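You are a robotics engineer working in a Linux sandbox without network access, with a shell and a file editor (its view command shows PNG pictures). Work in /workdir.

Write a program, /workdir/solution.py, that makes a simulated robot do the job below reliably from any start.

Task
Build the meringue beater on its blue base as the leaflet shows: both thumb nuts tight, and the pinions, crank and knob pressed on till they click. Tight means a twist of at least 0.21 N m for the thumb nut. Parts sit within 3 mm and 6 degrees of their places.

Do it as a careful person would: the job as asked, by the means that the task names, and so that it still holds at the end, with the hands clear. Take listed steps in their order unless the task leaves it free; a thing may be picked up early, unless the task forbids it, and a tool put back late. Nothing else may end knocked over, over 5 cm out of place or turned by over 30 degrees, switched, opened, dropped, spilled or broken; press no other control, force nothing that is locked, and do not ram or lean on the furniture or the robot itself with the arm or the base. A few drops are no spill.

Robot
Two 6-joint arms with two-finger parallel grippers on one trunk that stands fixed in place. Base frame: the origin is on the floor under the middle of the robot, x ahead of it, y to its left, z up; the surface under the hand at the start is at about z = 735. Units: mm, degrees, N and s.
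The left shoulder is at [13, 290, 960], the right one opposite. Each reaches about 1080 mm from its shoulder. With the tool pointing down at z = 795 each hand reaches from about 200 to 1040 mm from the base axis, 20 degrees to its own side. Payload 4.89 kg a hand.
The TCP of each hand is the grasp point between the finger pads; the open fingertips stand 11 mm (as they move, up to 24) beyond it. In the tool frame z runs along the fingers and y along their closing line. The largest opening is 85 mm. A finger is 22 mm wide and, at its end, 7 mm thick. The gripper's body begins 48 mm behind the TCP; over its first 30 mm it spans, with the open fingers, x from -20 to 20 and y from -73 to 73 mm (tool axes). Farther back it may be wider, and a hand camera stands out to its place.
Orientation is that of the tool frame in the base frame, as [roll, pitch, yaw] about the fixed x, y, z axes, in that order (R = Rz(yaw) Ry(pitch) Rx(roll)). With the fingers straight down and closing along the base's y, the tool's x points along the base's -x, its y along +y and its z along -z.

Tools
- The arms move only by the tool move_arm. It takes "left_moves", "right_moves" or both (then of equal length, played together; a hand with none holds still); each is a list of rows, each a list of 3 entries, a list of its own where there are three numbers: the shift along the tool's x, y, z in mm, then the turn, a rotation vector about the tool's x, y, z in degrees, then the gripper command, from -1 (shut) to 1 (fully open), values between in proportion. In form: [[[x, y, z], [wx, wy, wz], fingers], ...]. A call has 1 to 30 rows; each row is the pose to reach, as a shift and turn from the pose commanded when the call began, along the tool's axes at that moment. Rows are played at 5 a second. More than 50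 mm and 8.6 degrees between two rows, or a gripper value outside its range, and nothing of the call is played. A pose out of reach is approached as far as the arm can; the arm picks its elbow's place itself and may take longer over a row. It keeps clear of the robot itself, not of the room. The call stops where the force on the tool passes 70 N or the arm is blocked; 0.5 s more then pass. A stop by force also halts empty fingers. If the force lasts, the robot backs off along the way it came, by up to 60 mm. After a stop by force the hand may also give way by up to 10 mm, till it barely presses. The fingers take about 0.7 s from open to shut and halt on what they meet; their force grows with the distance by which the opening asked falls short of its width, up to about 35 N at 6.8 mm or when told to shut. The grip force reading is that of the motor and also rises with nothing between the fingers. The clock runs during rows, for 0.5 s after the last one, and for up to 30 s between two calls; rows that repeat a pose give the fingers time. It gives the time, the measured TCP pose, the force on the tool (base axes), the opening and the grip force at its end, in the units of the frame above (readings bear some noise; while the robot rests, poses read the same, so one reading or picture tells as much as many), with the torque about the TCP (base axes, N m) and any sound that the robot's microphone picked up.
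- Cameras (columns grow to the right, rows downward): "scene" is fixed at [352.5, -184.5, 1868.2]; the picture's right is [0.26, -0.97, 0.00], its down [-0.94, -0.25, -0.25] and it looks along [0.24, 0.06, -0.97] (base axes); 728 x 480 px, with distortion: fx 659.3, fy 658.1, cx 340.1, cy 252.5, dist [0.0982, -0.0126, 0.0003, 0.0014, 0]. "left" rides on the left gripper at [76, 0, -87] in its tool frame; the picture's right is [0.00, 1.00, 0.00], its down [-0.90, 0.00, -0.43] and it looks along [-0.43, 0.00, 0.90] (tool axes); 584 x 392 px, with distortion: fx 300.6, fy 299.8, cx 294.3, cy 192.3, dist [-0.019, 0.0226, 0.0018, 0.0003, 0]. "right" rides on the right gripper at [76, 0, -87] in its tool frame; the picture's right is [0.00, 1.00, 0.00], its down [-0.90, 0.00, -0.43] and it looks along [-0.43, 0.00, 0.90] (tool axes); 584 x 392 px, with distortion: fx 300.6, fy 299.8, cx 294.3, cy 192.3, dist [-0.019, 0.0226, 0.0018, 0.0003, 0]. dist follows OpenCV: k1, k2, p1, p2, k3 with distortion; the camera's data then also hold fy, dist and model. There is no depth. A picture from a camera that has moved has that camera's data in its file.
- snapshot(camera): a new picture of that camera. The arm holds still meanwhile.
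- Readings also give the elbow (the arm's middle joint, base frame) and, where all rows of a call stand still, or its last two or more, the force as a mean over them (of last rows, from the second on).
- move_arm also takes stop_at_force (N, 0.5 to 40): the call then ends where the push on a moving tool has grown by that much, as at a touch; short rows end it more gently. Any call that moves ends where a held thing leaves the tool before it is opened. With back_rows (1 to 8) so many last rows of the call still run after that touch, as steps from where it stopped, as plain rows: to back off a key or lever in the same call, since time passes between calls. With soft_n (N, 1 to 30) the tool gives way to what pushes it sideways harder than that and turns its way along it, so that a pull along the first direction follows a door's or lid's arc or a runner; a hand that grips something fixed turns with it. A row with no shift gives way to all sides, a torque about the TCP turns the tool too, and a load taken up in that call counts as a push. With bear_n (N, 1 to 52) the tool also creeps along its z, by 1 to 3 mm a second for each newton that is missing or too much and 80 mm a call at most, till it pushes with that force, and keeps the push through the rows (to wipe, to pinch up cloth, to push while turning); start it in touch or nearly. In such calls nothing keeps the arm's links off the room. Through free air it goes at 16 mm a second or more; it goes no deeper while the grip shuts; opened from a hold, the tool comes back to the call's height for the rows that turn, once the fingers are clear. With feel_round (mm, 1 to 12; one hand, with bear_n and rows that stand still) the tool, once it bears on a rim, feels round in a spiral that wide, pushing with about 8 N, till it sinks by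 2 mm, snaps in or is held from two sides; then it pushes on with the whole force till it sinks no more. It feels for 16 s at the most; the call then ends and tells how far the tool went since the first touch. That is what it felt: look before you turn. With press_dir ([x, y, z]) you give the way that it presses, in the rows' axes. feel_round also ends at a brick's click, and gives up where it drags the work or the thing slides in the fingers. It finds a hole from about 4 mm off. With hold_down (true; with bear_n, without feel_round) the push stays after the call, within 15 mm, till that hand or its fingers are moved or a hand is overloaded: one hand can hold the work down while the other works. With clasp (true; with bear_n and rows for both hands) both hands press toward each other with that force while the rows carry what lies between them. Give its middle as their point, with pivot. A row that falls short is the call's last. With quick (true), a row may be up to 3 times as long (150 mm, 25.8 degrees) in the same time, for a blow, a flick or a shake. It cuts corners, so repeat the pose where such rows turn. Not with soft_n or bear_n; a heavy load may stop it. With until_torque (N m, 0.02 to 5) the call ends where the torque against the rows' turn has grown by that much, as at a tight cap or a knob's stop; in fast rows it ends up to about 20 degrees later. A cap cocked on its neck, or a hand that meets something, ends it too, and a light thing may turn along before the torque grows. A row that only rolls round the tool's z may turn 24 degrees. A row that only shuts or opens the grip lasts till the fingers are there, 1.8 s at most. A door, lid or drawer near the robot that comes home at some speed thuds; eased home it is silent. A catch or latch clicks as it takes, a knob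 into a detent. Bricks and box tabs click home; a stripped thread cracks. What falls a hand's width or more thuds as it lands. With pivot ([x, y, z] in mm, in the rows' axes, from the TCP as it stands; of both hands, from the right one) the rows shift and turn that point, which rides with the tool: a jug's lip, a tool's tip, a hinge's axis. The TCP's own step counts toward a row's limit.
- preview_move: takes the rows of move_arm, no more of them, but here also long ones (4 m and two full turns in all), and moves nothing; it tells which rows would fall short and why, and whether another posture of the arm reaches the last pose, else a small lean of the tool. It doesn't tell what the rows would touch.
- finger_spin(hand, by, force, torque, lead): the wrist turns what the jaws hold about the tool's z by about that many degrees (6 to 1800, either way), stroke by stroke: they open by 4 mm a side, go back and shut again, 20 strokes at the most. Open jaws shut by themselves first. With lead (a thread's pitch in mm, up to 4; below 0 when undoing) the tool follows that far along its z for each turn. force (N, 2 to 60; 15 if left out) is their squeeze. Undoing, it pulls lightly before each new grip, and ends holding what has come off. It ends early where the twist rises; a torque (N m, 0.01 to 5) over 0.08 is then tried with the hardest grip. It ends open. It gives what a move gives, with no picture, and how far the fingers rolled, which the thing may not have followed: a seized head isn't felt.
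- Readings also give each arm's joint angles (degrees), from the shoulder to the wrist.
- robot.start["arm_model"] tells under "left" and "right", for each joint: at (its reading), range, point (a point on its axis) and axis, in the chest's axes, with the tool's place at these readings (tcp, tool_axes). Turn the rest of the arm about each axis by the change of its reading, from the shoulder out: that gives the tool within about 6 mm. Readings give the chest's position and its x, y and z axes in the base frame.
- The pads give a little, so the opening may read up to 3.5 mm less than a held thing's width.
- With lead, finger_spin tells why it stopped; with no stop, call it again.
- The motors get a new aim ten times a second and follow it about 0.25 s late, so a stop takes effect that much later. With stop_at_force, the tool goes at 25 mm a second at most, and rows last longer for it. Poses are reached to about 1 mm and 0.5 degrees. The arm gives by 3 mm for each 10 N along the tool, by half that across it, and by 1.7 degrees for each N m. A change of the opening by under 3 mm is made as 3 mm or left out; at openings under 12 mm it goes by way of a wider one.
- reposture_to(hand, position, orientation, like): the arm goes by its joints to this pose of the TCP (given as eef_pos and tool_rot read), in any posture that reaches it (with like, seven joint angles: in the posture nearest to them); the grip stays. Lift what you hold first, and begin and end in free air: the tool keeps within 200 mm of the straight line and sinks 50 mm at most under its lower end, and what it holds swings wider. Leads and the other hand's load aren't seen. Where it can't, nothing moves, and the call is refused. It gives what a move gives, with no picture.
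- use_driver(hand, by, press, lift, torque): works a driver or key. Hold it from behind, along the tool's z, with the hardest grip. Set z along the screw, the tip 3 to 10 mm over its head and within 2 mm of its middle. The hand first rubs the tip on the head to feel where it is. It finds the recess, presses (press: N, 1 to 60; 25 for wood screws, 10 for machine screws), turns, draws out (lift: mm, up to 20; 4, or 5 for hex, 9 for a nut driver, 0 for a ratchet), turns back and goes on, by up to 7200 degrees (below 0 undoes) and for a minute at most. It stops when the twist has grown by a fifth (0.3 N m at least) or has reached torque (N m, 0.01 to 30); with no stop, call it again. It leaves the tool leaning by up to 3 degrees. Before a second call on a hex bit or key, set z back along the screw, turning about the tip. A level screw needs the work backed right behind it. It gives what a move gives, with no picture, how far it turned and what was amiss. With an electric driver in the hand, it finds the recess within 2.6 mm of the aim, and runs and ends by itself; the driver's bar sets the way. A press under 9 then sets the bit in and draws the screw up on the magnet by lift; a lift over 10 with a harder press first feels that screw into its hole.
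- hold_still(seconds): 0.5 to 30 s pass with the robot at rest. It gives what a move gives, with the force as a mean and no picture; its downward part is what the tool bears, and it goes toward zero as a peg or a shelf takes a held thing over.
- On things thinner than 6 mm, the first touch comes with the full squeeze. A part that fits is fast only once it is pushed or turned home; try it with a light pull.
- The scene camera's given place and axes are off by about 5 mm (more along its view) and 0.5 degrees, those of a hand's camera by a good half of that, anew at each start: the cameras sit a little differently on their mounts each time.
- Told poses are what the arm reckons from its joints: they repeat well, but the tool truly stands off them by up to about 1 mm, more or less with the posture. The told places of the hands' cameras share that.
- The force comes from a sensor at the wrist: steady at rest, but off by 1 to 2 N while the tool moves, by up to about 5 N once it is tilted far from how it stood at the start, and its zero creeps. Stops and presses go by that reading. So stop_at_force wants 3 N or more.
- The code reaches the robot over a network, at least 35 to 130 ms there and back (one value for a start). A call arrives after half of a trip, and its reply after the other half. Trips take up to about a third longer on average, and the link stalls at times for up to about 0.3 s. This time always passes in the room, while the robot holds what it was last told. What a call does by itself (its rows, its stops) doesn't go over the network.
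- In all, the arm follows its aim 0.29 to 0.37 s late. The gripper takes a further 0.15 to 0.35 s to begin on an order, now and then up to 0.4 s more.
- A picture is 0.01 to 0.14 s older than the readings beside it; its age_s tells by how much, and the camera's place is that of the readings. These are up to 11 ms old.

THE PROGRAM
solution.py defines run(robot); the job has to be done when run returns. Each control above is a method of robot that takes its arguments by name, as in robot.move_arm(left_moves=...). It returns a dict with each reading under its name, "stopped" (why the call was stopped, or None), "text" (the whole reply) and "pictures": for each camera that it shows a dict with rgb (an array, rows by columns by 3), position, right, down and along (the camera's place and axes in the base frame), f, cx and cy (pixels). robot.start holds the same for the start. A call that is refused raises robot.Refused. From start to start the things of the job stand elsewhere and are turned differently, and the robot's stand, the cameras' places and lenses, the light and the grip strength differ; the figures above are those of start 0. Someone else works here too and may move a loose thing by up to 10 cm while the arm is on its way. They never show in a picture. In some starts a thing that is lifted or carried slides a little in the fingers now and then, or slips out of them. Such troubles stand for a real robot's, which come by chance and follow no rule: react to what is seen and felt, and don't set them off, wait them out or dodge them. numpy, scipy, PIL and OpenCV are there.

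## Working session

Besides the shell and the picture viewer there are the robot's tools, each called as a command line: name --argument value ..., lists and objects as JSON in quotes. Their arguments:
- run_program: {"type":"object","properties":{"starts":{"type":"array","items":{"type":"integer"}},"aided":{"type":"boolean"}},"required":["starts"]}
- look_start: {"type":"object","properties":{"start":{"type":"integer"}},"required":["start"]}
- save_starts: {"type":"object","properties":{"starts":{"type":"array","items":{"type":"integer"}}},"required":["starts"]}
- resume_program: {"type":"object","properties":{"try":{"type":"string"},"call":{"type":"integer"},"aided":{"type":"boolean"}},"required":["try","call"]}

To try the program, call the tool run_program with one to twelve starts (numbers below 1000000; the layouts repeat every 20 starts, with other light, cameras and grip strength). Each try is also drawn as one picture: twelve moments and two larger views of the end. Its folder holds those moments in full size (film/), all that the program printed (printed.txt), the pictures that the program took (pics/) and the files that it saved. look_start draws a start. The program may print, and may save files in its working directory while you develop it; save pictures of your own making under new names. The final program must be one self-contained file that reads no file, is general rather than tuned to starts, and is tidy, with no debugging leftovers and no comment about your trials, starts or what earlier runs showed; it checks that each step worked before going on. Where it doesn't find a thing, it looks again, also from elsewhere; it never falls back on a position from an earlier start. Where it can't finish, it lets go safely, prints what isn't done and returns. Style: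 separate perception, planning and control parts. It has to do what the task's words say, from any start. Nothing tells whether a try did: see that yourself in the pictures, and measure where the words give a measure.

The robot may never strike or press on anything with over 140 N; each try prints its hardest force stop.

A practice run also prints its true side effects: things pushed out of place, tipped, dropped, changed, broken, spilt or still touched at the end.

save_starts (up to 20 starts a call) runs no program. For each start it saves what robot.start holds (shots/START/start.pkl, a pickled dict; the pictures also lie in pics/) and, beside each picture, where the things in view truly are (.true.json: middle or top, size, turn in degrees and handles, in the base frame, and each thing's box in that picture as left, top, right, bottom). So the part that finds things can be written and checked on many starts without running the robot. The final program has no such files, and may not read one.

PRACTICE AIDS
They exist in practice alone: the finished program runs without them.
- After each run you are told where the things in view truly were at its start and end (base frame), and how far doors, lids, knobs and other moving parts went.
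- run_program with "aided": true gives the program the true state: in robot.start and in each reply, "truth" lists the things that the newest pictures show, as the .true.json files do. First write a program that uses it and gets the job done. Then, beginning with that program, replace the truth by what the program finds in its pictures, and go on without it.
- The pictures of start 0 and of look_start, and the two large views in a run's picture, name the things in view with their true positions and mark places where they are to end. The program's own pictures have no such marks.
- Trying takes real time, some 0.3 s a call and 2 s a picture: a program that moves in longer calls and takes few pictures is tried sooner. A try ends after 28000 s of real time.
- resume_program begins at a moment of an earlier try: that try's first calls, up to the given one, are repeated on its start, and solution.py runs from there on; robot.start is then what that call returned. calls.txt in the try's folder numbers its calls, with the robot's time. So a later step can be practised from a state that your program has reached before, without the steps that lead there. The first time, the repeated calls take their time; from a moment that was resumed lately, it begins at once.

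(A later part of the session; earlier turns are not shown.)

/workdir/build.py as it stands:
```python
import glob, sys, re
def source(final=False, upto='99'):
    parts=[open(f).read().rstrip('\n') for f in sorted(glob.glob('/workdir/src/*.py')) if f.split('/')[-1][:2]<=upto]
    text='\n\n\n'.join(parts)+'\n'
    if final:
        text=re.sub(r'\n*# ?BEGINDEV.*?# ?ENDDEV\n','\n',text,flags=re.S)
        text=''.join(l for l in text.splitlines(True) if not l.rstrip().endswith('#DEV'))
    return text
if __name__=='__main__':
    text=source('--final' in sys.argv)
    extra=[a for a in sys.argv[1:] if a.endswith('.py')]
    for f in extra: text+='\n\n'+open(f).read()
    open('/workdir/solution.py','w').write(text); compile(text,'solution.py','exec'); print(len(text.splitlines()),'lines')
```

run_program --starts '[271,273,278,260,261,262,263,264,265,266,267,268]'

```text
start 271: the program ran to its end; ended at 1081 s after 544 calls; force stops 0; side effects: none; picture: runs/033_start271/film.png
truly, at the start (base frame, mm): beater base middle [878.0, -99.0, 829.0], turned -87.0 degrees; beater jar middle [635.0, -132.0, 791.0], turned -174.0 degrees; jar seal middle [942.0, 101.0, 741.0], turned -171.0 degrees; gear deck middle [942.0, -329.0, 752.0], turned -97.0 degrees; beater whisk middle [787.0, 216.0, 753.0], turned 112.0 degrees; beater whisk middle [798.0, 286.0, 805.0], turned -138.0 degrees; red drive gear middle [637.0, -1.0, 763.0], turned -57.0 degrees; gear bridge middle [831.0, -340.0, 754.0], turned -90.0 degrees; brass pinion middle [639.0, 148.0, 743.0], turned 159.0 degrees; brass pinion middle [993.0, -144.0, 743.0], turned -116.0 degrees; thumb nut middle [763.0, 92.0, 743.0], turned -98.0 degrees; thumb nut middle [690.0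, 87.0, 743.0], turned 24.0 degrees; beater crank middle [724.0, -364.0, 744.0], turned -45.0 degrees; wooden crank knob middle [843.0, 61.0, 746.0], turned -91.0 degrees; gear block middle [737.0, -275.0, 744.0], turned -90.0 degrees; bridge rest middle [825.0, -340.0, 743.0], turned -90.0 degrees
truly, at the end (base frame, mm): beater base middle [852.0, -111.0, 829.0], turned -88.0 degrees; beater jar middle [853.0, -110.0, 806.0], turned -159.0 degrees; gear deck middle [853.0, -111.0, 884.0], turned -88.0 degrees; beater whisk middle [787.0, 216.0, 753.0], turned 112.0 degrees; beater whisk middle [840.0, -90.0, 829.0], turned -177.0 degrees; red drive gear middle [637.0, -1.0, 763.0], turned -57.0 degrees; gear bridge middle [831.0, -340.0, 754.0], turned -90.0 degrees; brass pinion middle [639.0, 148.0, 743.0], turned 159.0 degrees; brass pinion middle [993.0, -144.0, 743.0], turned -116.0 degrees; thumb nut middle [763.0, 92.0, 743.0], turned -98.0 degrees; thumb nut middle [690.0, 87.0, 743.0], turned 24.0 degrees; beater crank middle [724.0, -364.0, 744.0], turned -45.0 degrees; wooden crank knob middle [841.0, 61.0, 746.0], turned -139.0 degrees
Trouble: the whisk cannot be found or taken.
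Trouble: the whisk cannot be found or taken.
Trouble: the whisk cannot be found or taken.
Trouble: the whisk cannot be found or taken.
Trouble: the whisk cannot be found or taken.
Trouble: the whisk cannot be found or taken.
Trouble: the whisk cannot be found or taken.
Trouble: the whisk cannot be found or taken.
Trouble: the whisk cannot be found or taken.
Trouble: the whisk cannot be found or taken.
Trouble: the whisk cannot be found or taken.
Trouble: the whisk cannot be found or taken.
Trouble: the whisk cannot be found or taken.
Trouble: the whisk cannot be found or taken.
Gave up: the whisk cannot be found or taken.
Not done: right whisk, left pinion, right pinion, drive gear, bridge, left thumb nut, right thumb nut, crank, knob.

start 273: the program ran to its end; ended at 1495 s after 510 calls; force stops 0; side effects: none; picture: runs/033_start273/film.png
truly, at the start (base frame, mm): beater base middle [844.0, -87.0, 829.0], turned 174.0 degrees; beater jar middle [716.0, 113.0, 791.0], turned 116.0 degrees; jar seal middle [895.0, 135.0, 741.0], turned -87.0 degrees; gear deck middle [890.0, -285.0, 752.0], turned -90.0 degrees; beater whisk middle [612.0, 213.0, 805.0], turned 105.0 degrees; beater whisk middle [881.0, 87.0, 752.0], turned -25.0 degrees; red drive gear middle [746.0, -486.0, 763.0], turned 152.0 degrees; gear bridge middle [770.0, -297.0, 754.0], turned -82.0 degrees; brass pinion middle [909.0, 43.0, 743.0], turned 84.0 degrees; brass pinion middle [639.0, -89.0, 743.0], turned -144.0 degrees; thumb nut middle [663.0, -29.0, 743.0], turned -23.0 degrees; thumb nut middle [652.0, -301.0, 743.0], turned 151.0 degrees; beater crank middle [533.0, -125.0, 744.0], turned -104.0 degrees; wooden crank knob middle [714.0, 340.0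, 746.0], turned -16.0 degrees; gear block middle [687.0, -225.0, 744.0], turned -90.0 degrees; bridge rest middle [765.0, -298.0, 743.0], turned -82.0 degrees
truly, at the end (base frame, mm): beater base middle [800.0, -92.0, 829.0], turned 180.0 degrees; beater jar middle [801.0, -93.0, 806.0], turned 131.0 degrees; gear deck middle [800.0, -93.0, 884.0], turned 180.0 degrees; beater whisk middle [822.0, -81.0, 829.0], turned 119.0 degrees; beater whisk middle [780.0, -81.0, 829.0], turned 117.0 degrees; red drive gear middle [800.0, -112.0, 897.0], turned 163.0 degrees; gear bridge middle [800.0, -103.0, 904.0], turned 180.0 degrees; brass pinion middle [780.0, -81.0, 891.0], turned 73.0 degrees; brass pinion middle [822.0, -81.0, 891.0], turned 143.0 degrees; thumb nut middle [718.0, -92.0, 915.0], turned -49.0 degrees; thumb nut middle [882.0, -93.0, 915.0], turned 78.0 degrees; beater crank middle [776.0, -110.0, 924.0], turned 177.0 degrees; wooden crank knob middle [751.0, -109.0, 937.0], turned 89.0 degrees
The beater is built.

start 278: the program ran to its end; ended at 1416 s after 500 calls; force stops 0; side effects: none; picture: runs/033_start278/film.png
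truly, at the start (base frame, mm): beater base middle [850.0, -40.0, 829.0], turned -100.0 degrees; beater jar middle [710.0, 199.0, 791.0], turned 101.0 degrees; jar seal middle [846.0, 160.0, 741.0], turned -87.0 degrees; gear deck middle [880.0, -294.0, 752.0], turned -91.0 degrees; beater whisk middle [604.0, 161.0, 805.0], turned 77.0 degrees; beater whisk middle [691.0, 325.0, 805.0], turned -45.0 degrees; red drive gear middle [584.0, -9.0, 763.0], turned -175.0 degrees; gear bridge middle [781.0, -290.0, 754.0], turned -90.0 degrees; brass pinion middle [691.0, -113.0, 743.0], turned -98.0 degrees; brass pinion middle [586.0, -325.0, 743.0], turned -105.0 degrees; thumb nut middle [576.0, -180.0, 743.0], turned -67.0 degrees; thumb nut middle [570.0, -265.0, 743.0], turned 178.0 degrees; beater crank middle [798.0, -490.0, 744.0], turned -28.0 degrees; wooden crank knob middle [656.0, 54.0, 746.0], turned 5.0 degrees; gear block middle [687.0, -225.0, 744.0], turned -90.0 degrees; bridge rest middle [775.0, -290.0, 743.0], turned -90.0 degrees
truly, at the end (base frame, mm): beater base middle [828.0, -45.0, 829.0], turned -101.0 degrees; beater jar middle [829.0, -46.0, 806.0], turned -27.0 degrees; jar seal middle [829.0, -46.0, 860.0], turned -151.0 degrees; gear deck middle [829.0, -45.0, 884.0], turned -101.0 degrees; beater whisk middle [821.0, -22.0, 829.0], turned 42.0 degrees; beater whisk middle [813.0, -63.0, 829.0], turned -37.0 degrees; red drive gear middle [848.0, -49.0, 897.0], turned 140.0 degrees; gear bridge middle [840.0, -47.0, 904.0], turned -100.0 degrees; brass pinion middle [813.0, -63.0, 891.0], turned -42.0 degrees; brass pinion middle [821.0, -22.0, 891.0], turned -72.0 degrees; thumb nut middle [843.0, 36.0, 915.0], turned -33.0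 degrees; thumb nut middle [813.0, -126.0, 915.0], turned -119.0 degrees; beater crank middle [844.0, -73.0, 924.0], turned -99.0 degrees; wooden crank knob middle [840.0, -98.0, 936.0], turned -82.0 degrees
The beater is built.

start 260: the program ran to its end; ended at 1826 s after 626 calls; force stops 0; side effects: none; picture: runs/033_start260/film.png
truly, at the start (base frame, mm): beater base middle [681.0, -56.0, 829.0], turned -89.0 degrees; beater jar middle [477.0, 150.0, 791.0], turned 88.0 degrees; jar seal middle [720.0, 151.0, 741.0], turned -96.0 degrees; gear deck middle [731.0, -306.0, 752.0], turned -93.0 degrees; beater whisk middle [577.0, 204.0, 752.0], turned -123.0 degrees; beater whisk middle [784.0, 182.0, 805.0], turned -165.0 degrees; red drive gear middle [525.0, -447.0, 763.0], turned 151.0 degrees; gear bridge middle [615.0, -304.0, 754.0], turned -90.0 degrees; brass pinion middle [578.0, 68.0, 743.0], turned 165.0 degrees; brass pinion middle [565.0, -131.0, 743.0], turned 48.0 degrees; thumb nut middle [572.0, 160.0, 743.0], turned -10.0 degrees; thumb nut middle [521.0, -8.0, 743.0], turned 145.0 degrees; beater crank middle [410.0, -201.0, 744.0], turned 50.0 degrees; wooden crank knob middle [816.0, 394.0, 746.0], turned -92.0 degrees; gear block middle [537.0, -225.0, 744.0], turned -90.0 degrees; bridge rest middle [609.0, -304.0, 743.0], turned -90.0 degrees
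truly, at the end (base frame, mm): beater base middle [680.0, -56.0, 829.0], turned -89.0 degrees; beater jar middle [680.0, -56.0, 806.0], turned 67.0 degrees; jar seal middle [680.0, -56.0, 860.0], turned -133.0 degrees; gear deck middle [680.0, -55.0, 884.0], turned -89.0 degrees; beater whisk middle [669.0, -76.0, 829.0], turned 51.0 degrees; beater whisk middle [668.0, -34.0, 829.0], turned 28.0 degrees; red drive gear middle [700.0, -55.0, 897.0], turned 166.0 degrees; gear bridge middle [692.0, -55.0, 904.0], turned -89.0 degrees; brass pinion middle [668.0, -34.0, 891.0], turned 143.0 degrees; brass pinion middle [669.0, -76.0, 891.0], turned 27.0 degrees; thumb nut middle [679.0, 26.0, 915.0], turned -43.0 degrees; thumb nut middle [682.0, -138.0, 915.0], turned 171.0 degrees; beater crank middle [701.0, -79.0, 924.0], turned -89.0 degrees; wooden crank knob middle [701.0, -104.0, 937.0], turned 140.0 degrees
Trouble: the jar slipped out of the fingers.
Trouble: the whisk cannot be taken that way.
Trouble: the whisk slipped out of the fingers.
Trouble: the whisk cannot be taken that way.
Trouble: the pinion slipped out of the fingers.
Trouble: the crank slipped out of the fingers.
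The beater is built.

start 261: the program ran to its end; ended at 1464 s after 501 calls; force stops 0; side effects: none; picture: runs/033_start261/film.png
truly, at the start (base frame, mm): beater base middle [760.0, -109.0, 829.0], turned -90.0 degrees; beater jar middle [588.0, 114.0, 791.0], turned 51.0 degrees; jar seal middle [673.0, 345.0, 741.0], turned 0.0 degrees; gear deck middle [845.0, -336.0, 752.0], turned -87.0 degrees; beater whisk middle [902.0, 261.0, 805.0], turned 164.0 degrees; beater whisk middle [721.0, 367.0, 753.0], turned -66.0 degrees; red drive gear middle [556.0, -164.0, 763.0], turned -176.0 degrees; gear bridge middle [731.0, -340.0, 754.0], turned -90.0 degrees; brass pinion middle [655.0, -335.0, 743.0], turned 164.0 degrees; brass pinion middle [548.0, -66.0, 743.0], turned -99.0 degrees; thumb nut middle [872.0, -55.0, 743.0], turned 76.0 degrees; thumb nut middle [561.0, -284.0, 743.0], turned 29.0 degrees; beater crank middle [487.0, -275.0, 744.0], turned -76.0 degrees; wooden crank knob middle [840.0, 58.0, 746.0], turned 135.0 degrees; gear block middle [637.0, -275.0, 744.0], turned -90.0 degrees; bridge rest middle [725.0, -340.0, 743.0], turned -90.0 degrees
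truly, at the end (base frame, mm): beater base middle [760.0, -109.0, 829.0], turned -89.0 degrees; beater jar middle [760.0, -109.0, 806.0], turned 23.0 degrees; jar seal middle [760.0, -109.0, 860.0], turned -12.0 degrees; gear deck middle [760.0, -109.0, 884.0], turned -89.0 degrees; beater whisk middle [748.0, -89.0, 829.0], turned 167.0 degrees; beater whisk middle [749.0, -130.0, 829.0], turned -162.0 degrees; red drive gear middle [781.0, -109.0, 897.0], turned 169.0 degrees; gear bridge middle [772.0, -109.0, 904.0], turned -89.0 degrees; brass pinion middle [749.0, -130.0, 891.0], turned -85.0 degrees; brass pinion middle [748.0, -89.0, 891.0], turned -151.0 degrees; thumb nut middle [761.0, -191.0, 915.0], turned -20.0 degrees; thumb nut middle [759.0, -27.0, 915.0], turned -6.0 degrees; beater crank middle [782.0, -133.0, 924.0], turned -87.0 degrees; wooden crank knob middle [783.0, -158.0, 937.0], turned -150.0 degrees
The beater is built.

start 262: the program ran to its end; ended at 1393 s after 471 calls; force stops 0; side effects: none; picture: runs/033_start262/film.png
truly, at the start (base frame, mm): beater base middle [823.0, -26.0, 829.0], turned -89.0 degrees; beater jar middle [716.0, 166.0, 791.0], turned -84.0 degrees; jar seal middle [887.0, 164.0, 741.0], turned -93.0 degrees; gear deck middle [890.0, -285.0, 752.0], turned -90.0 degrees; beater whisk middle [923.0, 236.0, 805.0], turned -117.0 degrees; beater whisk middle [733.0, 262.0, 805.0], turned -87.0 degrees; red drive gear middle [607.0, -424.0, 763.0], turned 162.0 degrees; gear bridge middle [774.0, -271.0, 754.0], turned -78.0 degrees; brass pinion middle [555.0, 74.0, 743.0], turned -98.0 degrees; brass pinion middle [710.0, 67.0, 743.0], turned 72.0 degrees; thumb nut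 middle [616.0, 8.0, 743.0], turned 83.0 degrees; thumb nut middle [694.0, -82.0, 743.0], turned 106.0 degrees; beater crank middle [594.0, -49.0, 744.0], turned -158.0 degrees; wooden crank knob middle [497.0, 185.0, 746.0], turned -154.0 degrees; bridge rest middle [769.0, -272.0, 743.0], turned -78.0 degrees; gear block middle [687.0, -225.0, 744.0], turned -90.0 degrees
truly, at the end (base frame, mm): beater base middle [822.0, -26.0, 829.0], turned -89.0 degrees; beater jar middle [822.0, -27.0, 806.0], turned -111.0 degrees; jar seal middle [822.0, -27.0, 860.0], turned -179.0 degrees; gear deck middle [822.0, -26.0, 884.0], turned -90.0 degrees; beater whisk middle [810.0, -47.0, 829.0], turned -168.0 degrees; beater whisk middle [810.0, -5.0, 829.0], turned -96.0 degrees; red drive gear middle [842.0, -27.0, 897.0], turned -179.0 degrees; gear bridge middle [833.0, -27.0, 904.0], turned -89.0 degrees; brass pinion middle [810.0, -5.0, 891.0], turned -91.0 degrees; brass pinion middle [810.0, -47.0, 891.0], turned 118.0 degrees; thumb nut middle [821.0, 56.0, 915.0], turned 157.0 degrees; thumb nut middle [823.0, -108.0, 915.0], turned -153.0 degrees; beater crank middle [842.0, -51.0, 924.0], turned -89.0 degrees; wooden crank knob middle [842.0, -77.0, 936.0], turned 134.0 degrees
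Trouble: the crank cannot be taken that way.
The beater is built.

start 263: the program ran to its end; ended at 1285 s after 436 calls; force stops 0; side effects: none; picture: runs/033_start263/film.png
truly, at the start (base frame, mm): beater base middle [679.0, -57.0, 829.0], turned -90.0 degrees; beater jar middle [547.0, 397.0, 791.0], turned 25.0 degrees; jar seal middle [693.0, 143.0, 741.0], turned -105.0 degrees; gear deck middle [739.0, -307.0, 752.0], turned -95.0 degrees; beater whisk middle [771.0, 184.0, 805.0], turned -127.0 degrees; beater whisk middle [785.0, 18.0, 805.0], turned 3.0 degrees; red drive gear middle [451.0, -176.0, 763.0], turned 151.0 degrees; gear bridge middle [631.0, -290.0, 754.0], turned -90.0 degrees; brass pinion middle [451.0, -100.0, 743.0], turned 104.0 degrees; brass pinion middle [498.0, 190.0, 743.0], turned -110.0 degrees; thumb nut middle [555.0, -359.0, 743.0], turned 159.0 degrees; thumb nut middle [543.0, -20.0, 743.0], turned 30.0 degrees; beater crank middle [453.0, -278.0, 744.0], turned 41.0 degrees; wooden crank knob middle [328.0, 49.0, 746.0], turned 116.0 degrees; whisk rack middle [685.0, 305.0, 800.0], turned -90.0 degrees; bridge rest middle [625.0, -290.0, 743.0], turned -90.0 degrees
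truly, at the end (base frame, mm): beater base middle [679.0, -57.0, 829.0], turned -90.0 degrees; beater jar middle [679.0, -57.0, 806.0], turned -38.0 degrees; jar seal middle [678.0, -57.0, 860.0], turned -135.0 degrees; gear deck middle [680.0, -56.0, 884.0], turned -90.0 degrees; beater whisk middle [668.0, -36.0, 829.0], turned -141.0 degrees; beater whisk middle [668.0, -77.0, 829.0], turned 39.0 degrees; red drive gear middle [700.0, -57.0, 897.0], turned 179.0 degrees; gear bridge middle [691.0, -56.0, 904.0], turned -90.0 degrees; brass pinion middle [668.0, -77.0, 891.0], turned 45.0 degrees; brass pinion middle [668.0, -36.0, 891.0], turned -125.0 degrees; thumb nut middle [680.0, 25.0, 915.0], turned 146.0 degrees; thumb nut middle [679.0, -139.0, 915.0], turned 68.0 degrees; beater crank middle [700.0, -81.0, 924.0], turned -90.0 degrees; wooden crank knob middle [700.0, -107.0, 936.0], turned -167.0 degrees
The beater is built.

start 264: the program ran to its end; ended at 1397 s after 490 calls; force stops 0; side effects: none; picture: runs/033_start264/film.png
truly, at the start (base frame, mm): beater base middle [700.0, -33.0, 829.0], turned -91.0 degrees; beater jar middle [513.0, 371.0, 791.0], turned 79.0 degrees; jar seal middle [679.0, 190.0, 741.0], turned -88.0 degrees; gear deck middle [737.0, -310.0, 752.0], turned -85.0 degrees; beater whisk middle [490.0, 217.0, 805.0], turned 7.0 degrees; beater whisk middle [695.0, 372.0, 805.0], turned -41.0 degrees; red drive gear middle [447.0, -35.0, 763.0], turned 51.0 degrees; gear bridge middle [615.0, -298.0, 754.0], turned -84.0 degrees; brass pinion middle [461.0, -156.0, 743.0], turned 165.0 degrees; brass pinion middle [531.0, 143.0, 743.0], turned -9.0 degrees; thumb nut middle [420.0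, -211.0, 743.0], turned -52.0 degrees; thumb nut middle [462.0, -336.0, 743.0], turned 21.0 degrees; beater crank middle [570.0, -51.0, 744.0], turned 33.0 degrees; wooden crank knob middle [568.0, 23.0, 746.0], turned -5.0 degrees; bridge rest middle [610.0, -299.0, 743.0], turned -84.0 degrees; gear block middle [537.0, -225.0, 744.0], turned -90.0 degrees
truly, at the end (base frame, mm): beater base middle [700.0, -33.0, 829.0], turned -91.0 degrees; beater jar middle [700.0, -34.0, 806.0], turned 28.0 degrees; jar seal middle [700.0, -34.0, 860.0], turned -99.0 degrees; gear deck middle [700.0, -33.0, 884.0], turned -91.0 degrees; beater whisk middle [689.0, -13.0, 829.0], turned -16.0 degrees; beater whisk middle [689.0, -54.0, 829.0], turned -158.0 degrees; red drive gear middle [720.0, -34.0, 897.0], turned 15.0 degrees; gear bridge middle [712.0, -33.0, 904.0], turned -91.0 degrees; brass pinion middle [689.0, -54.0, 891.0], turned 124.0 degrees; brass pinion middle [689.0, -13.0, 891.0], turned -26.0 degrees; thumb nut middle [698.0, -115.0, 915.0], turned -22.0 degrees; thumb nut middle [701.0, 49.0, 915.0], turned -17.0 degrees; beater crank middle [721.0, -57.0, 924.0], turned -88.0 degrees; wooden crank knob middle [721.0, -82.0, 937.0], turned 74.0 degrees
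The beater is built.

start 265: the program ran to its end; ended at 507 s after 275 calls; force stops 0; side effects: none; picture: runs/033_start265/film.png
truly, at the start (base frame, mm): beater base middle [806.0, -86.0, 829.0], turned -83.0 degrees; beater jar middle [647.0, 317.0, 791.0], turned 111.0 degrees; jar seal middle [835.0, 111.0, 741.0], turned -99.0 degrees; gear deck middle [888.0, -359.0, 752.0], turned -84.0 degrees; beater whisk middle [710.0, 170.0, 805.0], turned -161.0 degrees; beater whisk middle [878.0, 35.0, 759.0], turned 52.0 degrees; red drive gear middle [516.0, -167.0, 763.0], turned 131.0 degrees; gear bridge middle [781.0, -340.0, 754.0], turned -90.0 degrees; brass pinion middle [694.0, -72.0, 743.0], turned -25.0 degrees; brass pinion middle [607.0, -138.0, 743.0], turned 130.0 degrees; thumb nut middle [648.0, -388.0, 743.0], turned 168.0 degrees; thumb nut middle [580.0, -39.0, 743.0], turned 38.0 degrees; beater crank middle [575.0, -287.0, 744.0], turned 88.0 degrees; wooden crank knob middle [670.0, 92.0, 746.0], turned 74.0 degrees; whisk rack middle [835.0, 255.0, 800.0], turned -90.0 degrees; gear block middle [687.0, -275.0, 744.0], turned -90.0 degrees
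truly, at the end (base frame, mm): beater base middle [806.0, -86.0, 829.0], turned -83.0 degrees; beater jar middle [590.0, 196.0, 785.0], turned 156.0 degrees; jar seal middle [835.0, 111.0, 741.0], turned -99.0 degrees; gear deck middle [888.0, -359.0, 752.0], turned -84.0 degrees; beater whisk middle [710.0, 170.0, 805.0], turned -161.0 degrees; beater whisk middle [878.0, 35.0, 759.0], turned 52.0 degrees; red drive gear middle [516.0, -167.0, 763.0], turned 131.0 degrees; gear bridge middle [781.0, -340.0, 754.0], turned -90.0 degrees; brass pinion middle [694.0, -72.0, 743.0], turned -25.0 degrees; brass pinion middle [607.0, -138.0, 743.0], turned 130.0 degrees; thumb nut middle [648.0, -388.0, 743.0], turned 168.0 degrees; thumb nut middle [580.0, -39.0, 743.0], turned 38.0 degrees; beater crank middle [575.0, -287.0, 744.0], turned 88.0 degrees; wooden crank knob middle [670.0, 92.0, 746.0], turned 74.0 degrees
Trouble: the jar slipped out of the fingers.
Trouble: the jar is not where it was.
Trouble: the jar cannot be found or taken.
Trouble: the jar cannot be found or taken.
Trouble: the jar cannot be found or taken.
Trouble: the jar cannot be found or taken.
Trouble: the jar cannot be found or taken.
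Trouble: the jar cannot be found or taken.
Trouble: the jar cannot be found or taken.
Trouble: the jar cannot be found or taken.
Trouble: the jar cannot be found or taken.
Trouble: the jar cannot be found or taken.
Trouble: the jar cannot be found or taken.
Trouble: the jar cannot be found or taken.
Gave up: the jar cannot be found or taken.
Not done: jar, seal, deck, left whisk, right whisk, left pinion, right pinion, drive gear, bridge, left thumb nut, right thumb nut, crank, knob.

start 266: the program ran to its end; ended at 1747 s after 591 calls; force stops 0; side effects: none; picture: runs/033_start266/film.png
truly, at the start (base frame, mm): beater base middle [768.0, -48.0, 829.0], turned -144.0 degrees; beater jar middle [700.0, 138.0, 791.0], turned -90.0 degrees; jar seal middle [840.0, 151.0, 741.0], turned -96.0 degrees; gear deck middle [840.0, -285.0, 752.0], turned -90.0 degrees; beater whisk middle [697.0, 286.0, 805.0], turned -106.0 degrees; beater whisk middle [708.0, 385.0, 805.0], turned 117.0 degrees; red drive gear middle [519.0, -230.0, 763.0], turned 137.0 degrees; gear bridge middle [731.0, -290.0, 754.0], turned -90.0 degrees; brass pinion middle [583.0, -94.0, 743.0], turned -179.0 degrees; brass pinion middle [637.0, 294.0, 743.0], turned 56.0 degrees; thumb nut middle [512.0, -93.0, 743.0], turned -149.0 degrees; thumb nut middle [529.0, 17.0, 743.0], turned 1.0 degrees; beater crank middle [571.0, -355.0, 744.0], turned 76.0 degrees; wooden crank knob middle [551.0, 180.0, 746.0], turned -138.0 degrees; gear block middle [637.0, -225.0, 744.0], turned -90.0 degrees; bridge rest middle [725.0, -290.0, 743.0], turned -90.0 degrees
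truly, at the end (base frame, mm): beater base middle [768.0, -48.0, 829.0], turned -144.0 degrees; beater jar middle [769.0, -48.0, 806.0], turned -101.0 degrees; jar seal middle [769.0, -48.0, 860.0], turned 140.0 degrees; gear deck middle [768.0, -47.0, 884.0], turned -144.0 degrees; beater whisk middle [778.0, -25.0, 829.0], turned -114.0 degrees; beater whisk middle [744.0, -50.0, 829.0], turned 146.0 degrees; red drive gear middle [779.0, -64.0, 897.0], turned 82.0 degrees; gear bridge middle [774.0, -57.0, 904.0], turned -144.0 degrees; brass pinion middle [744.0, -50.0, 891.0], turned 176.0 degrees; brass pinion middle [778.0, -25.0, 891.0], turned 90.0 degrees; thumb nut middle [835.0, 0.0, 915.0], turned -169.0 degrees; thumb nut middle [702.0, -96.0, 915.0], turned -1.0 degrees; beater crank middle [759.0, -78.0, 924.0], turned -145.0 degrees; wooden crank knob middle [738.0, -92.0, 936.0], turned 155.0 degrees
Trouble: the whisk slipped out of the fingers.
Trouble: the crank cannot be taken that way.
Trouble: the crank cannot be taken that way.
Trouble: the crank cannot be taken that way.
Trouble: the crank cannot be taken that way.
The beater is built.

start 267: the program ran to its end; ended at 1351 s after 473 calls; force stops 0; side effects: none; picture: runs/033_start267/film.png
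truly, at the start (base frame, mm): beater base middle [762.0, -101.0, 829.0], turned 170.0 degrees; beater jar middle [454.0, 202.0, 791.0], turned 58.0 degrees; jar seal middle [763.0, 97.0, 741.0], turned -6.0 degrees; gear deck middle [836.0, -299.0, 752.0], turned -86.0 degrees; beater whisk middle [805.0, 375.0, 805.0], turned -165.0 degrees; beater whisk middle [598.0, 8.0, 805.0], turned 146.0 degrees; red drive gear middle [598.0, -400.0, 763.0], turned -153.0 degrees; gear bridge middle [707.0, -349.0, 754.0], turned -88.0 degrees; brass pinion middle [686.0, 195.0, 743.0], turned 157.0 degrees; brass pinion middle [534.0, -252.0, 743.0], turned -104.0 degrees; thumb nut middle [551.0, -173.0, 743.0], turned -75.0 degrees; thumb nut middle [555.0, -121.0, 743.0], turned -63.0 degrees; beater crank middle [603.0, -188.0, 744.0], turned -87.0 degrees; wooden crank knob middle [617.0, 277.0, 746.0], turned 68.0 degrees; bridge rest middle [702.0, -349.0, 743.0], turned -88.0 degrees; gear block middle [637.0, -275.0, 744.0], turned -90.0 degrees
truly, at the end (base frame, mm): beater base middle [762.0, -101.0, 829.0], turned 170.0 degrees; beater jar middle [763.0, -101.0, 806.0], turned 19.0 degrees; gear deck middle [762.0, -101.0, 884.0], turned 170.0 degrees; beater whisk middle [743.0, -86.0, 829.0], turned 84.0 degrees; beater whisk middle [785.0, -93.0, 829.0], turned -179.0 degrees; red drive gear middle [758.0, -121.0, 897.0], turned -56.0 degrees; gear bridge middle [760.0, -112.0, 904.0], turned 170.0 degrees; brass pinion middle [743.0, -86.0, 891.0], turned 87.0 degrees; brass pinion middle [785.0, -93.0, 891.0], turned -132.0 degrees; thumb nut middle [682.0, -87.0, 915.0], turned -95.0 degrees; thumb nut middle [843.0, -115.0, 915.0], turned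 -154.0 degrees; beater crank middle [735.0, -117.0, 924.0], turned 171.0 degrees; wooden crank knob middle [710.0, -113.0, 937.0], turned -89.0 degrees
Trouble: the knob slipped out of the fingers.
The beater is built.

start 268: the program ran to its end; ended at 1553 s after 540 calls; force stops 0; side effects: none; picture: runs/033_start268/film.png
truly, at the start (base frame, mm): beater base middle [820.0, -95.0, 829.0], turned -92.0 degrees; beater jar middle [546.0, 107.0, 791.0], turned 22.0 degrees; jar seal middle [873.0, 111.0, 741.0], turned -91.0 degrees; gear deck middle [890.0, -335.0, 752.0], turned -90.0 degrees; beater whisk middle [877.0, 112.0, 805.0], turned 58.0 degrees; beater whisk middle [769.0, 57.0, 805.0], turned 30.0 degrees; red drive gear middle [613.0, -120.0, 763.0], turned -94.0 degrees; gear bridge middle [778.0, -359.0, 754.0], turned -87.0 degrees; brass pinion middle [741.0, 127.0, 743.0], turned -106.0 degrees; brass pinion middle [928.0, -198.0, 743.0], turned -66.0 degrees; thumb nut middle [622.0, 8.0, 743.0], turned -78.0 degrees; thumb nut middle [695.0, -353.0, 743.0], turned -87.0 degrees; beater crank middle [550.0, -404.0, 744.0], turned 9.0 degrees; wooden crank knob middle [928.0, -47.0, 746.0], turned 8.0 degrees; gear block middle [687.0, -275.0, 744.0], turned -90.0 degrees; bridge rest middle [773.0, -359.0, 743.0], turned -87.0 degrees
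truly, at the end (base frame, mm): beater base middle [820.0, -95.0, 829.0], turned -92.0 degrees; beater jar middle [821.0, -94.0, 806.0], turned 9.0 degrees; jar seal middle [820.0, -94.0, 860.0], turned 59.0 degrees; gear deck middle [821.0, -95.0, 884.0], turned -92.0 degrees; beater whisk middle [808.0, -116.0, 829.0], turned 71.0 degrees; beater whisk middle [810.0, -74.0, 829.0], turned 32.0 degrees; red drive gear middle [840.0, -96.0, 897.0], turned -106.0 degrees; gear bridge middle [832.0, -96.0, 904.0], turned -92.0 degrees; brass pinion middle [810.0, -74.0, 891.0], turned -93.0 degrees; brass pinion middle [808.0, -116.0, 891.0], turned -45.0 degrees; thumb nut middle [823.0, -13.0, 915.0], turned -106.0 degrees; thumb nut middle [818.0, -177.0, 915.0], turned 44.0 degrees; beater crank middle [839.0, -120.0, 924.0], turned -91.0 degrees; wooden crank knob middle [839.0, -145.0, 937.0], turned -164.0 degrees
Trouble: the crank cannot be taken that way.
Trouble: the crank slipped out of the fingers.
The beater is built.
```

```bash
cd /workdir && ls runs/033_start271 runs/033_start271/pics | head -40; ls runs/033_start271/pics | wc -l; ls runs/033_start265/pics | wc -l; cat dv.py w.py hooks.py
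```

```text
runs/033_start271:
calls.txt
film
film.png
pics
printed.txt
solution.py

runs/033_start271/pics:
000_left.json
000_left.png
000_right.json
000_right.png
000_scene.json
000_scene.png
003_left.json
003_left.png
006_left.json
006_left.png
008_left.json
008_left.png
014_right.json
014_right.png
017_right.json
017_right.png
019_right.json
019_right.png
022_right.json
022_right.png
024_right.json
024_right.png
028_left.json
028_left.png
031_left.json
031_left.png
036_left.json
036_left.png
038_left.json
038_left.png
041_left.json
362
188
"""dev: load the sources + drawing helpers"""
import os; os.environ.setdefault('OMP_NUM_THREADS','1'); os.environ.setdefault('OPENBLAS_NUM_THREADS','1')
import pickle, glob, time, json, build
_src=build.source(); open('/workdir/tmp/src_all.py','w').write(_src)
exec(compile(_src,'/workdir/tmp/src_all.py','exec'))
np.set_printoptions(precision=2,suppress=True,linewidth=170)
def tool_of(s,h): return pose(s[h+'_eef_pos'],Rotation.from_euler('xyz',s[h+'_tool_rot'],degrees=True).as_matrix())
def load_views(files):
    R=[pickle.load(open(f,'rb')) for f in files]; out=[]; M={}
    for h in ('left','right'):
        sh=[r['pictures'][h] for r in R if h in r['pictures'] and r['state'][h+'_width']>84]
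        if sh: M[h]=find_mount(sh)[0]
    for f,r in zip(files,R):
        h,p=list(r['pictures'].items())[0]; T=tool_of(r['state'],h)
        v=Picture(p,T,M[h],r['state'][h+'_width']); v.name=f.split('/')[-1][:-4]; v.truth=r.get('truth'); v.hand=h; out.append(v)
    return out
def show(v,bodies,half=None,size=400,c=None,gain=1.2,others=(),label=''):
    if half is None:
        s=-size/v.height; M=np.array([[s,0,-s*v.width],[0,s,size]]); dims=(int(-s*v.width),size)
    else:
        c=bodies[0].middle if c is None else np.array(c,float); u=v.project(c); d=(c-v.eye)@v.camera[:3,2]
        s=-size/(2*half*v.data['f']/d); M=np.array([[s,0,size/2-s*u[0]],[0,s,size/2-s*u[1]]]); dims=(size,size)
    im=np.clip(cv2.warpAffine(v.data['rgb'][:,:,::-1],M,dims,flags=cv2.INTER_CUBIC)*gain,0,255).astype(np.uint8)
    for b in bodies:
        P,_=outline_in(v,b.kind,b.pose,[o for o in list(bodies)+list(others) if o is not b],2000)
        for q in v.project(apply(b.pose,P))*s+M[:,2]: cv2.circle(im,tuple(np.round(q*8).astype(int)),6,(0,255,0),-1,cv2.LINE_AA,3)
    cv2.putText(im,getattr(v,'name','')+' '+label,(3,14),0,0.45,(0,255,255),1)
    return im
def grid(ims,n,out='/workdir/tmp/a.png'):
    ims=list(ims)
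    while len(ims)%n: ims.append(np.zeros_like(ims[0]))
    cv2.imwrite(out,np.vstack([np.hstack(ims[i:i+n]) for i in range(0,len(ims),n)]))
def pv(f):
    r=pickle.load(open(f if f.endswith('.pkl') else f+'.pkl','rb')); h,p=list(r['pictures'].items())[0]; T=tool_of(r['state'],h)
    v=Picture(p,T,inverse(T)@r['camera'],r['state'][h+'_width']); v.name=f.split('/')[-1]; v.hand=h; v.tool=T; return v
def last(): return sorted(glob.glob('/workdir/runs/*'))[-1]+'/'
def survey_views(s):
    d=glob.glob(f'/workdir/runs/01[12]_start{20+s}')[0]
    return load_views([f'{d}/{h}{k}.pkl' for h in ('left','right') for k in range(3)])
def ortho(V,level,area,cell=1.0):
    x,y=np.meshgrid(np.arange(area[2],area[0],-cell),np.arange(area[3],area[1],-cell),indexing='ij'); P=np.dstack([x,y,np.full_like(x,735+level)]); out=[]
    for v in V:
        px=v.project(P); out.append(np.clip(v.sample(v.image,px)*v.contains(px)[...,None]*1.1,0,255).astype(np.uint8)[...,::-1])
    return out
KINDS={k.name:k for k in (BASE,JAR,SEAL,DECK,WHISK,PINION,GEAR,BRIDGE,NUT,CRANK,KNOB,RACK,BLOCK,BRIDGE_REST,LEAFLET)}
def saved_bodies(s): return [Body(KINDS[n],T) for n,T in pickle.load(open(f'/workdir/tmp/scene{s}.pkl','rb'))[2]]
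def rp(run,n):
    """picture n of a run, with the belief at that time"""
    d=glob.glob(f'/workdir/runs/*{run}')[-1] if not run.startswith('/') else run
    d=sorted(glob.glob(f'/workdir/runs/*{run}'))[-1]
    r=pickle.load(open(f'{d}/p{n:03d}.pkl','rb')); data=dict(r['data'],rgb=cv2.imdecode(r['png'],1))
    v=Picture(data,r['tool'],r['mount'],r['width']); v.name=f'p{n}'; v.truth=r['truth']; v.hand=r['hand']; v.held=r['held']; v.t=r['t']
    sc=Scene(); sc.bench=Bench(*r['bench']); sc.bodies=[Body(KINDS[k],T,b) for k,T,b in r['bodies']]; sc.built={k:sc.bodies[i] for k,i in r['built'].items()}
    v.scene=sc; v.load=None if r['load'] is None else sc.bodies[r['load']]
    return v
def ROUTE(sc,arm,a,b,opening,load=None,held=None): return Router(sc,arm,opening,load,held).rows(a,b)
route=ROUTE
"""w.py RUN n[:kind[:half]] ... [-n no overlay] : view logged pictures"""
from dv import *
import sys
a=[x for x in sys.argv[1:] if x[0]!='-']; ims=[]; run=a[0]; size=330 if len(a)>5 else 400
for x in a[1:]:
    if 'start' in x: run=x; continue
    f=x.split(':'); v=rp(run,int(f[0]))
    if len(f)==1: im=show(v,[] if '-n' in sys.argv else v.scene.bodies,size=size)
    else:
        bs=[b for b in v.scene.bodies if b.kind.name.startswith(f[1])]; b=min(bs,key=lambda b:norm(b.middle-v.tool[:3,3]))
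        im=show(v,[] if '-n' in sys.argv else [b],float(f[2]) if len(f)>2 else b.kind.shape.size*.7,size=size,c=b.middle,others=v.scene.bodies)
    ims.append(im)
w=max(i.shape[1] for i in ims); ims=[np.pad(i,((0,0),(0,w-i.shape[1]),(0,0))) for i in ims]
grid(ims,min(len(ims),2 if w>size else 3 if len(ims)>4 else 4))
# ---- dev instrumentation (appended by build.py; never in the final file)
import pickle, time as _time, os, traceback
np.set_printoptions(precision=1,suppress=True,linewidth=200)
_log=open('log.txt','w'); _S={'t':0,'n':0,'job':None}
def log(*a): print(f"{_S['t']:6.1f}",*a,file=_log,flush=True)
def _wrap(owner,name,after=None,before=None):
    f=getattr(owner,name) if owner else globals()[name]
    def g(*a,**k):
        c=before(*a,**k) if before else None
        r=f(*a,**k)
        if after: after(r,c,*a,**k)
        return r
    setattr(owner,name,g) if owner else globals().__setitem__(name,g)
def _pz(T): return f"{T[:3,3]-(0,0,735)} h{heading(T):.1f} t{tilt(T):.1f}"
def _read(r,c,h,reply):
    _S['t']=reply['time']; h.reply=reply
    hp=[l for l in reply.get('text','').split('\n') if 'hardest press' in l]
    if hp and hp!=_S.get('hp'): _S['hp']=hp; log('   ARMPRESS',hp[0],h.name,h.tool[:3,3]); print('ARMPRESS',hp[0])
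    if reply.get('heard'): log('   HEARD',reply['heard'])
    s=reply.get('stopped')
    if s and 'changed by as much' not in s: log('   STOP',s[:160],reply.get('stops so far',''))
    if s and h.load and h.load.kind is BASE: log('   tow stop',h.tool[:3,3],h.force,h.width)
    if 'fingers rolled' in reply: log('   spun',reply['fingers rolled'],reply.get('strokes'),h.tool[:3,3],rotation_vector(h.tool@turn(y=180)))
_wrap(Hand,'read',_read)
def _st(h): return f"{h.name[0]} {h.tool[:3,3]} w{h.width} F{h.force}"+(f" load {_pz(h.load.pose)}" if h.load else '')
_wrap(Hand,'feel',lambda r,c,h,*a,**k: (h.stopped or r>2) and log(f'   touch short {r:.1f}' if h.stopped else f'   FELL SHORT {r:.1f}',_st(h)))
_wrap(Hand,'bear',lambda r,c,h,f,*a,**k: log(f'   bear {f} {k}',_st(h),h.reply['text'].split('\n')[-1][:150] if 'feel_round' in k else ''))
_wrap(Hand,'play',lambda r,c,h,poses,**k: not k and len(poses)>6 and h.off(poses[-1])>3 and log('   OFF',(poses[-1]-h.tool)[:3,3],h.tool[:3,3],len(poses),h.reply['text'][:160].replace('\n','|')))
_wrap(Hand,'take',lambda r,c,h,b,g: log(f'  took {b.kind.name} lean {g.lean}',_st(h)))
_wrap(Hand,'let_go',before=lambda h: log('  let go',_st(h)))
_wrap(Hand,'calibrate',lambda r,c,h,p: log('mount',h.name,h.mount[:3,3],round(h.mount_quality,2)))
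def _shoot(h):
    r=h.robot.snapshot(camera=h.name); d=r['pictures'][h.name]; p=Picture(d,h.tool,h.mount,h.width); p.n=_S['n']; _S['n']+=1
    sc=_S['job'].scene; _S['truth']=r.get('truth')
    pickle.dump({'png':cv2.imencode('.png',d['rgb'])[1],'data':{k:v for k,v in d.items() if k!='rgb'},'tool':h.tool,'mount':h.mount,'width':h.width,'hand':h.name,'t':_S['t'],'truth':r.get('truth'),
      'bodies':[(b.kind.name,b.pose,b.built_in) for b in sc.bodies],'built':{k:sc.bodies.index(b) for k,b in sc.built.items()},'bench':(sc.bench.low,sc.bench.high),'load':sc.bodies.index(h.load) if h.load else None,'held':h.held},open(f'p{p.n:03d}.pkl','wb'))
    _S['last']=p.n; return p
Hand.shoot=_shoot
def _P(): return f"p{_S['last']}"
_wrap(Scene,'detect',lambda r,c,sc,o,k,others: log(f'   {_P()} detect',k.name,' '.join(f'{s:.2f}/{support(k,T,nearest_pictures(o.pictures,Body(k,T),others),others):.2f}@{Body(k,T).middle[0]:.0f},{Body(k,T).middle[1]:.0f}t{tilt(T):.0f}' for s,T in r[:3])))
_wrap(None,'refit_loose',lambda r,c,sc,b,*a: log(f'   {_P()} refit',None if r is None else f'{apply(r,b.middle)-b.middle} {rotation_vector(r)}',_pz(b.pose)))
_wrap(None,'seen_in_hand',lambda r,c,p,k,held,pt: norm((r-held)[:3,3])>.01 and log(f'   {_P()} in hand',apply(r,pt)-apply(held,pt),rotation_vector(r@inverse(held)),f'sup {support(k,p.tool@r,[p]):.2f}'))
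_wrap(None,'track_beater',lambda r,c,sc,p,*a: r or log(f'   {_P()} TRACK FAILED',_pz(sc.base.pose)))
_wrap(None,'find_seat',lambda r,c,sc,st,p: log(f'   {_P()} seat',r,(sc.seat(st)-c)[:3,3],'base',_pz(sc.base.pose),('host '+_pz(inverse(sc.base.pose@shift(z=-735))@sc.built[st.host].pose)) if st.host else ''),before=lambda sc,st,p: sc.seat(st))
_wrap(None,'find_beater',lambda r,c,sc,p: log(f'   {_P()} FIND BEATER',r,_pz(sc.base.pose)))
def _seated(r,c,sc,st,p):
    b=sc.built[st.name]; log(f'  {_P()} seated',st.name,bool(r),(b.pose-sc.seat(st))[:3,3],f'tilt {tilt(b.pose):.1f} yaw {wrap(heading(b.pose)-heading(sc.base.pose)):.1f} sup {support(b.kind,b.pose,p,sc.others(b)):.2f} col {colour_share(b.kind,b.pose,p,sc.others(b)):.2f}',_tr(b))
_wrap(None,'shows_built',_seated)
def _tr(b):
    t=[t for t in _S.get('truth') or [] if b.kind.name in t['name']]
    if not t: return ''
    t=min(t,key=lambda t:norm(b.middle-t['centre'])); return f"| true z {t['centre'][2]:.0f} tilt {t['tilt']}"
_wrap(Job,'set_in_anew',before=lambda j,s: log('ANEW',s.name))
_wrap(None,'front_evidence',lambda r,c,*a: log('front',round(r,2)))
_wrap(None,'plan_tow',lambda r,c,sc,arms,goal: log('TOW',round(out_of_reach(arms,sc.base.pose),1),r and ((r.spot.pose-sc.base.pose)[:3,3],r.grip.point)))
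_wrap(Job,'__init__',lambda r,c,j,robot: _S.update(job=j))
_wrap(Job,'carry',before=lambda j,m,*a: log(f"CARRY {m.body.kind.name} {'LR'[m.arm.side<0]} lean {m.grip.lean} cost {m.cost:.0f} from {m.body.middle[:2]} to",'seat' if m.spot.seat else _pz(m.spot.pose)))
_wrap(Job,'press',before=lambda j,s: log('PRESS',s.name))
_wrap(Job,'screw',before=lambda j,s: log('SCREW',s.name))
_wrap(Job,'recover',before=lambda j: log('recover'))
_wrap(Trouble,'__init__',before=lambda e,m: log('TROUBLE',m))
_run=run
def run(robot):
    t=_time.process_time()
    try: _run(robot)
    except Exception: log(traceback.format_exc()); print(traceback.format_exc()[-700:])
    print(f"sim {_S['t']:.0f}s cpu {_time.process_time()-t:.0f}s pics {_S['n']}"); log('END')
_wrap(Job,'locate',lambda r,c,j,b,*a: b.kind in j.scene.fallen and log('  located',b.kind.name,_pz(b.pose),_tr(b)))
_wrap(Hand,'set_jaws',lambda r,c,h,o: o==0 and not h.load and h.width>1 and log('   shut',h.width))
_wrap(Job,'drag',before=lambda j,m: log('DRAG',(m.spot.pose-m.body.pose)[:3,3]))
_wrap(Hand,'twist',lambda r,c,h,d: log('TWIST',round(d,1),_st(h)))
_wrap(Job,'bed_in',before=lambda j,s: log('BED',s.name))
```

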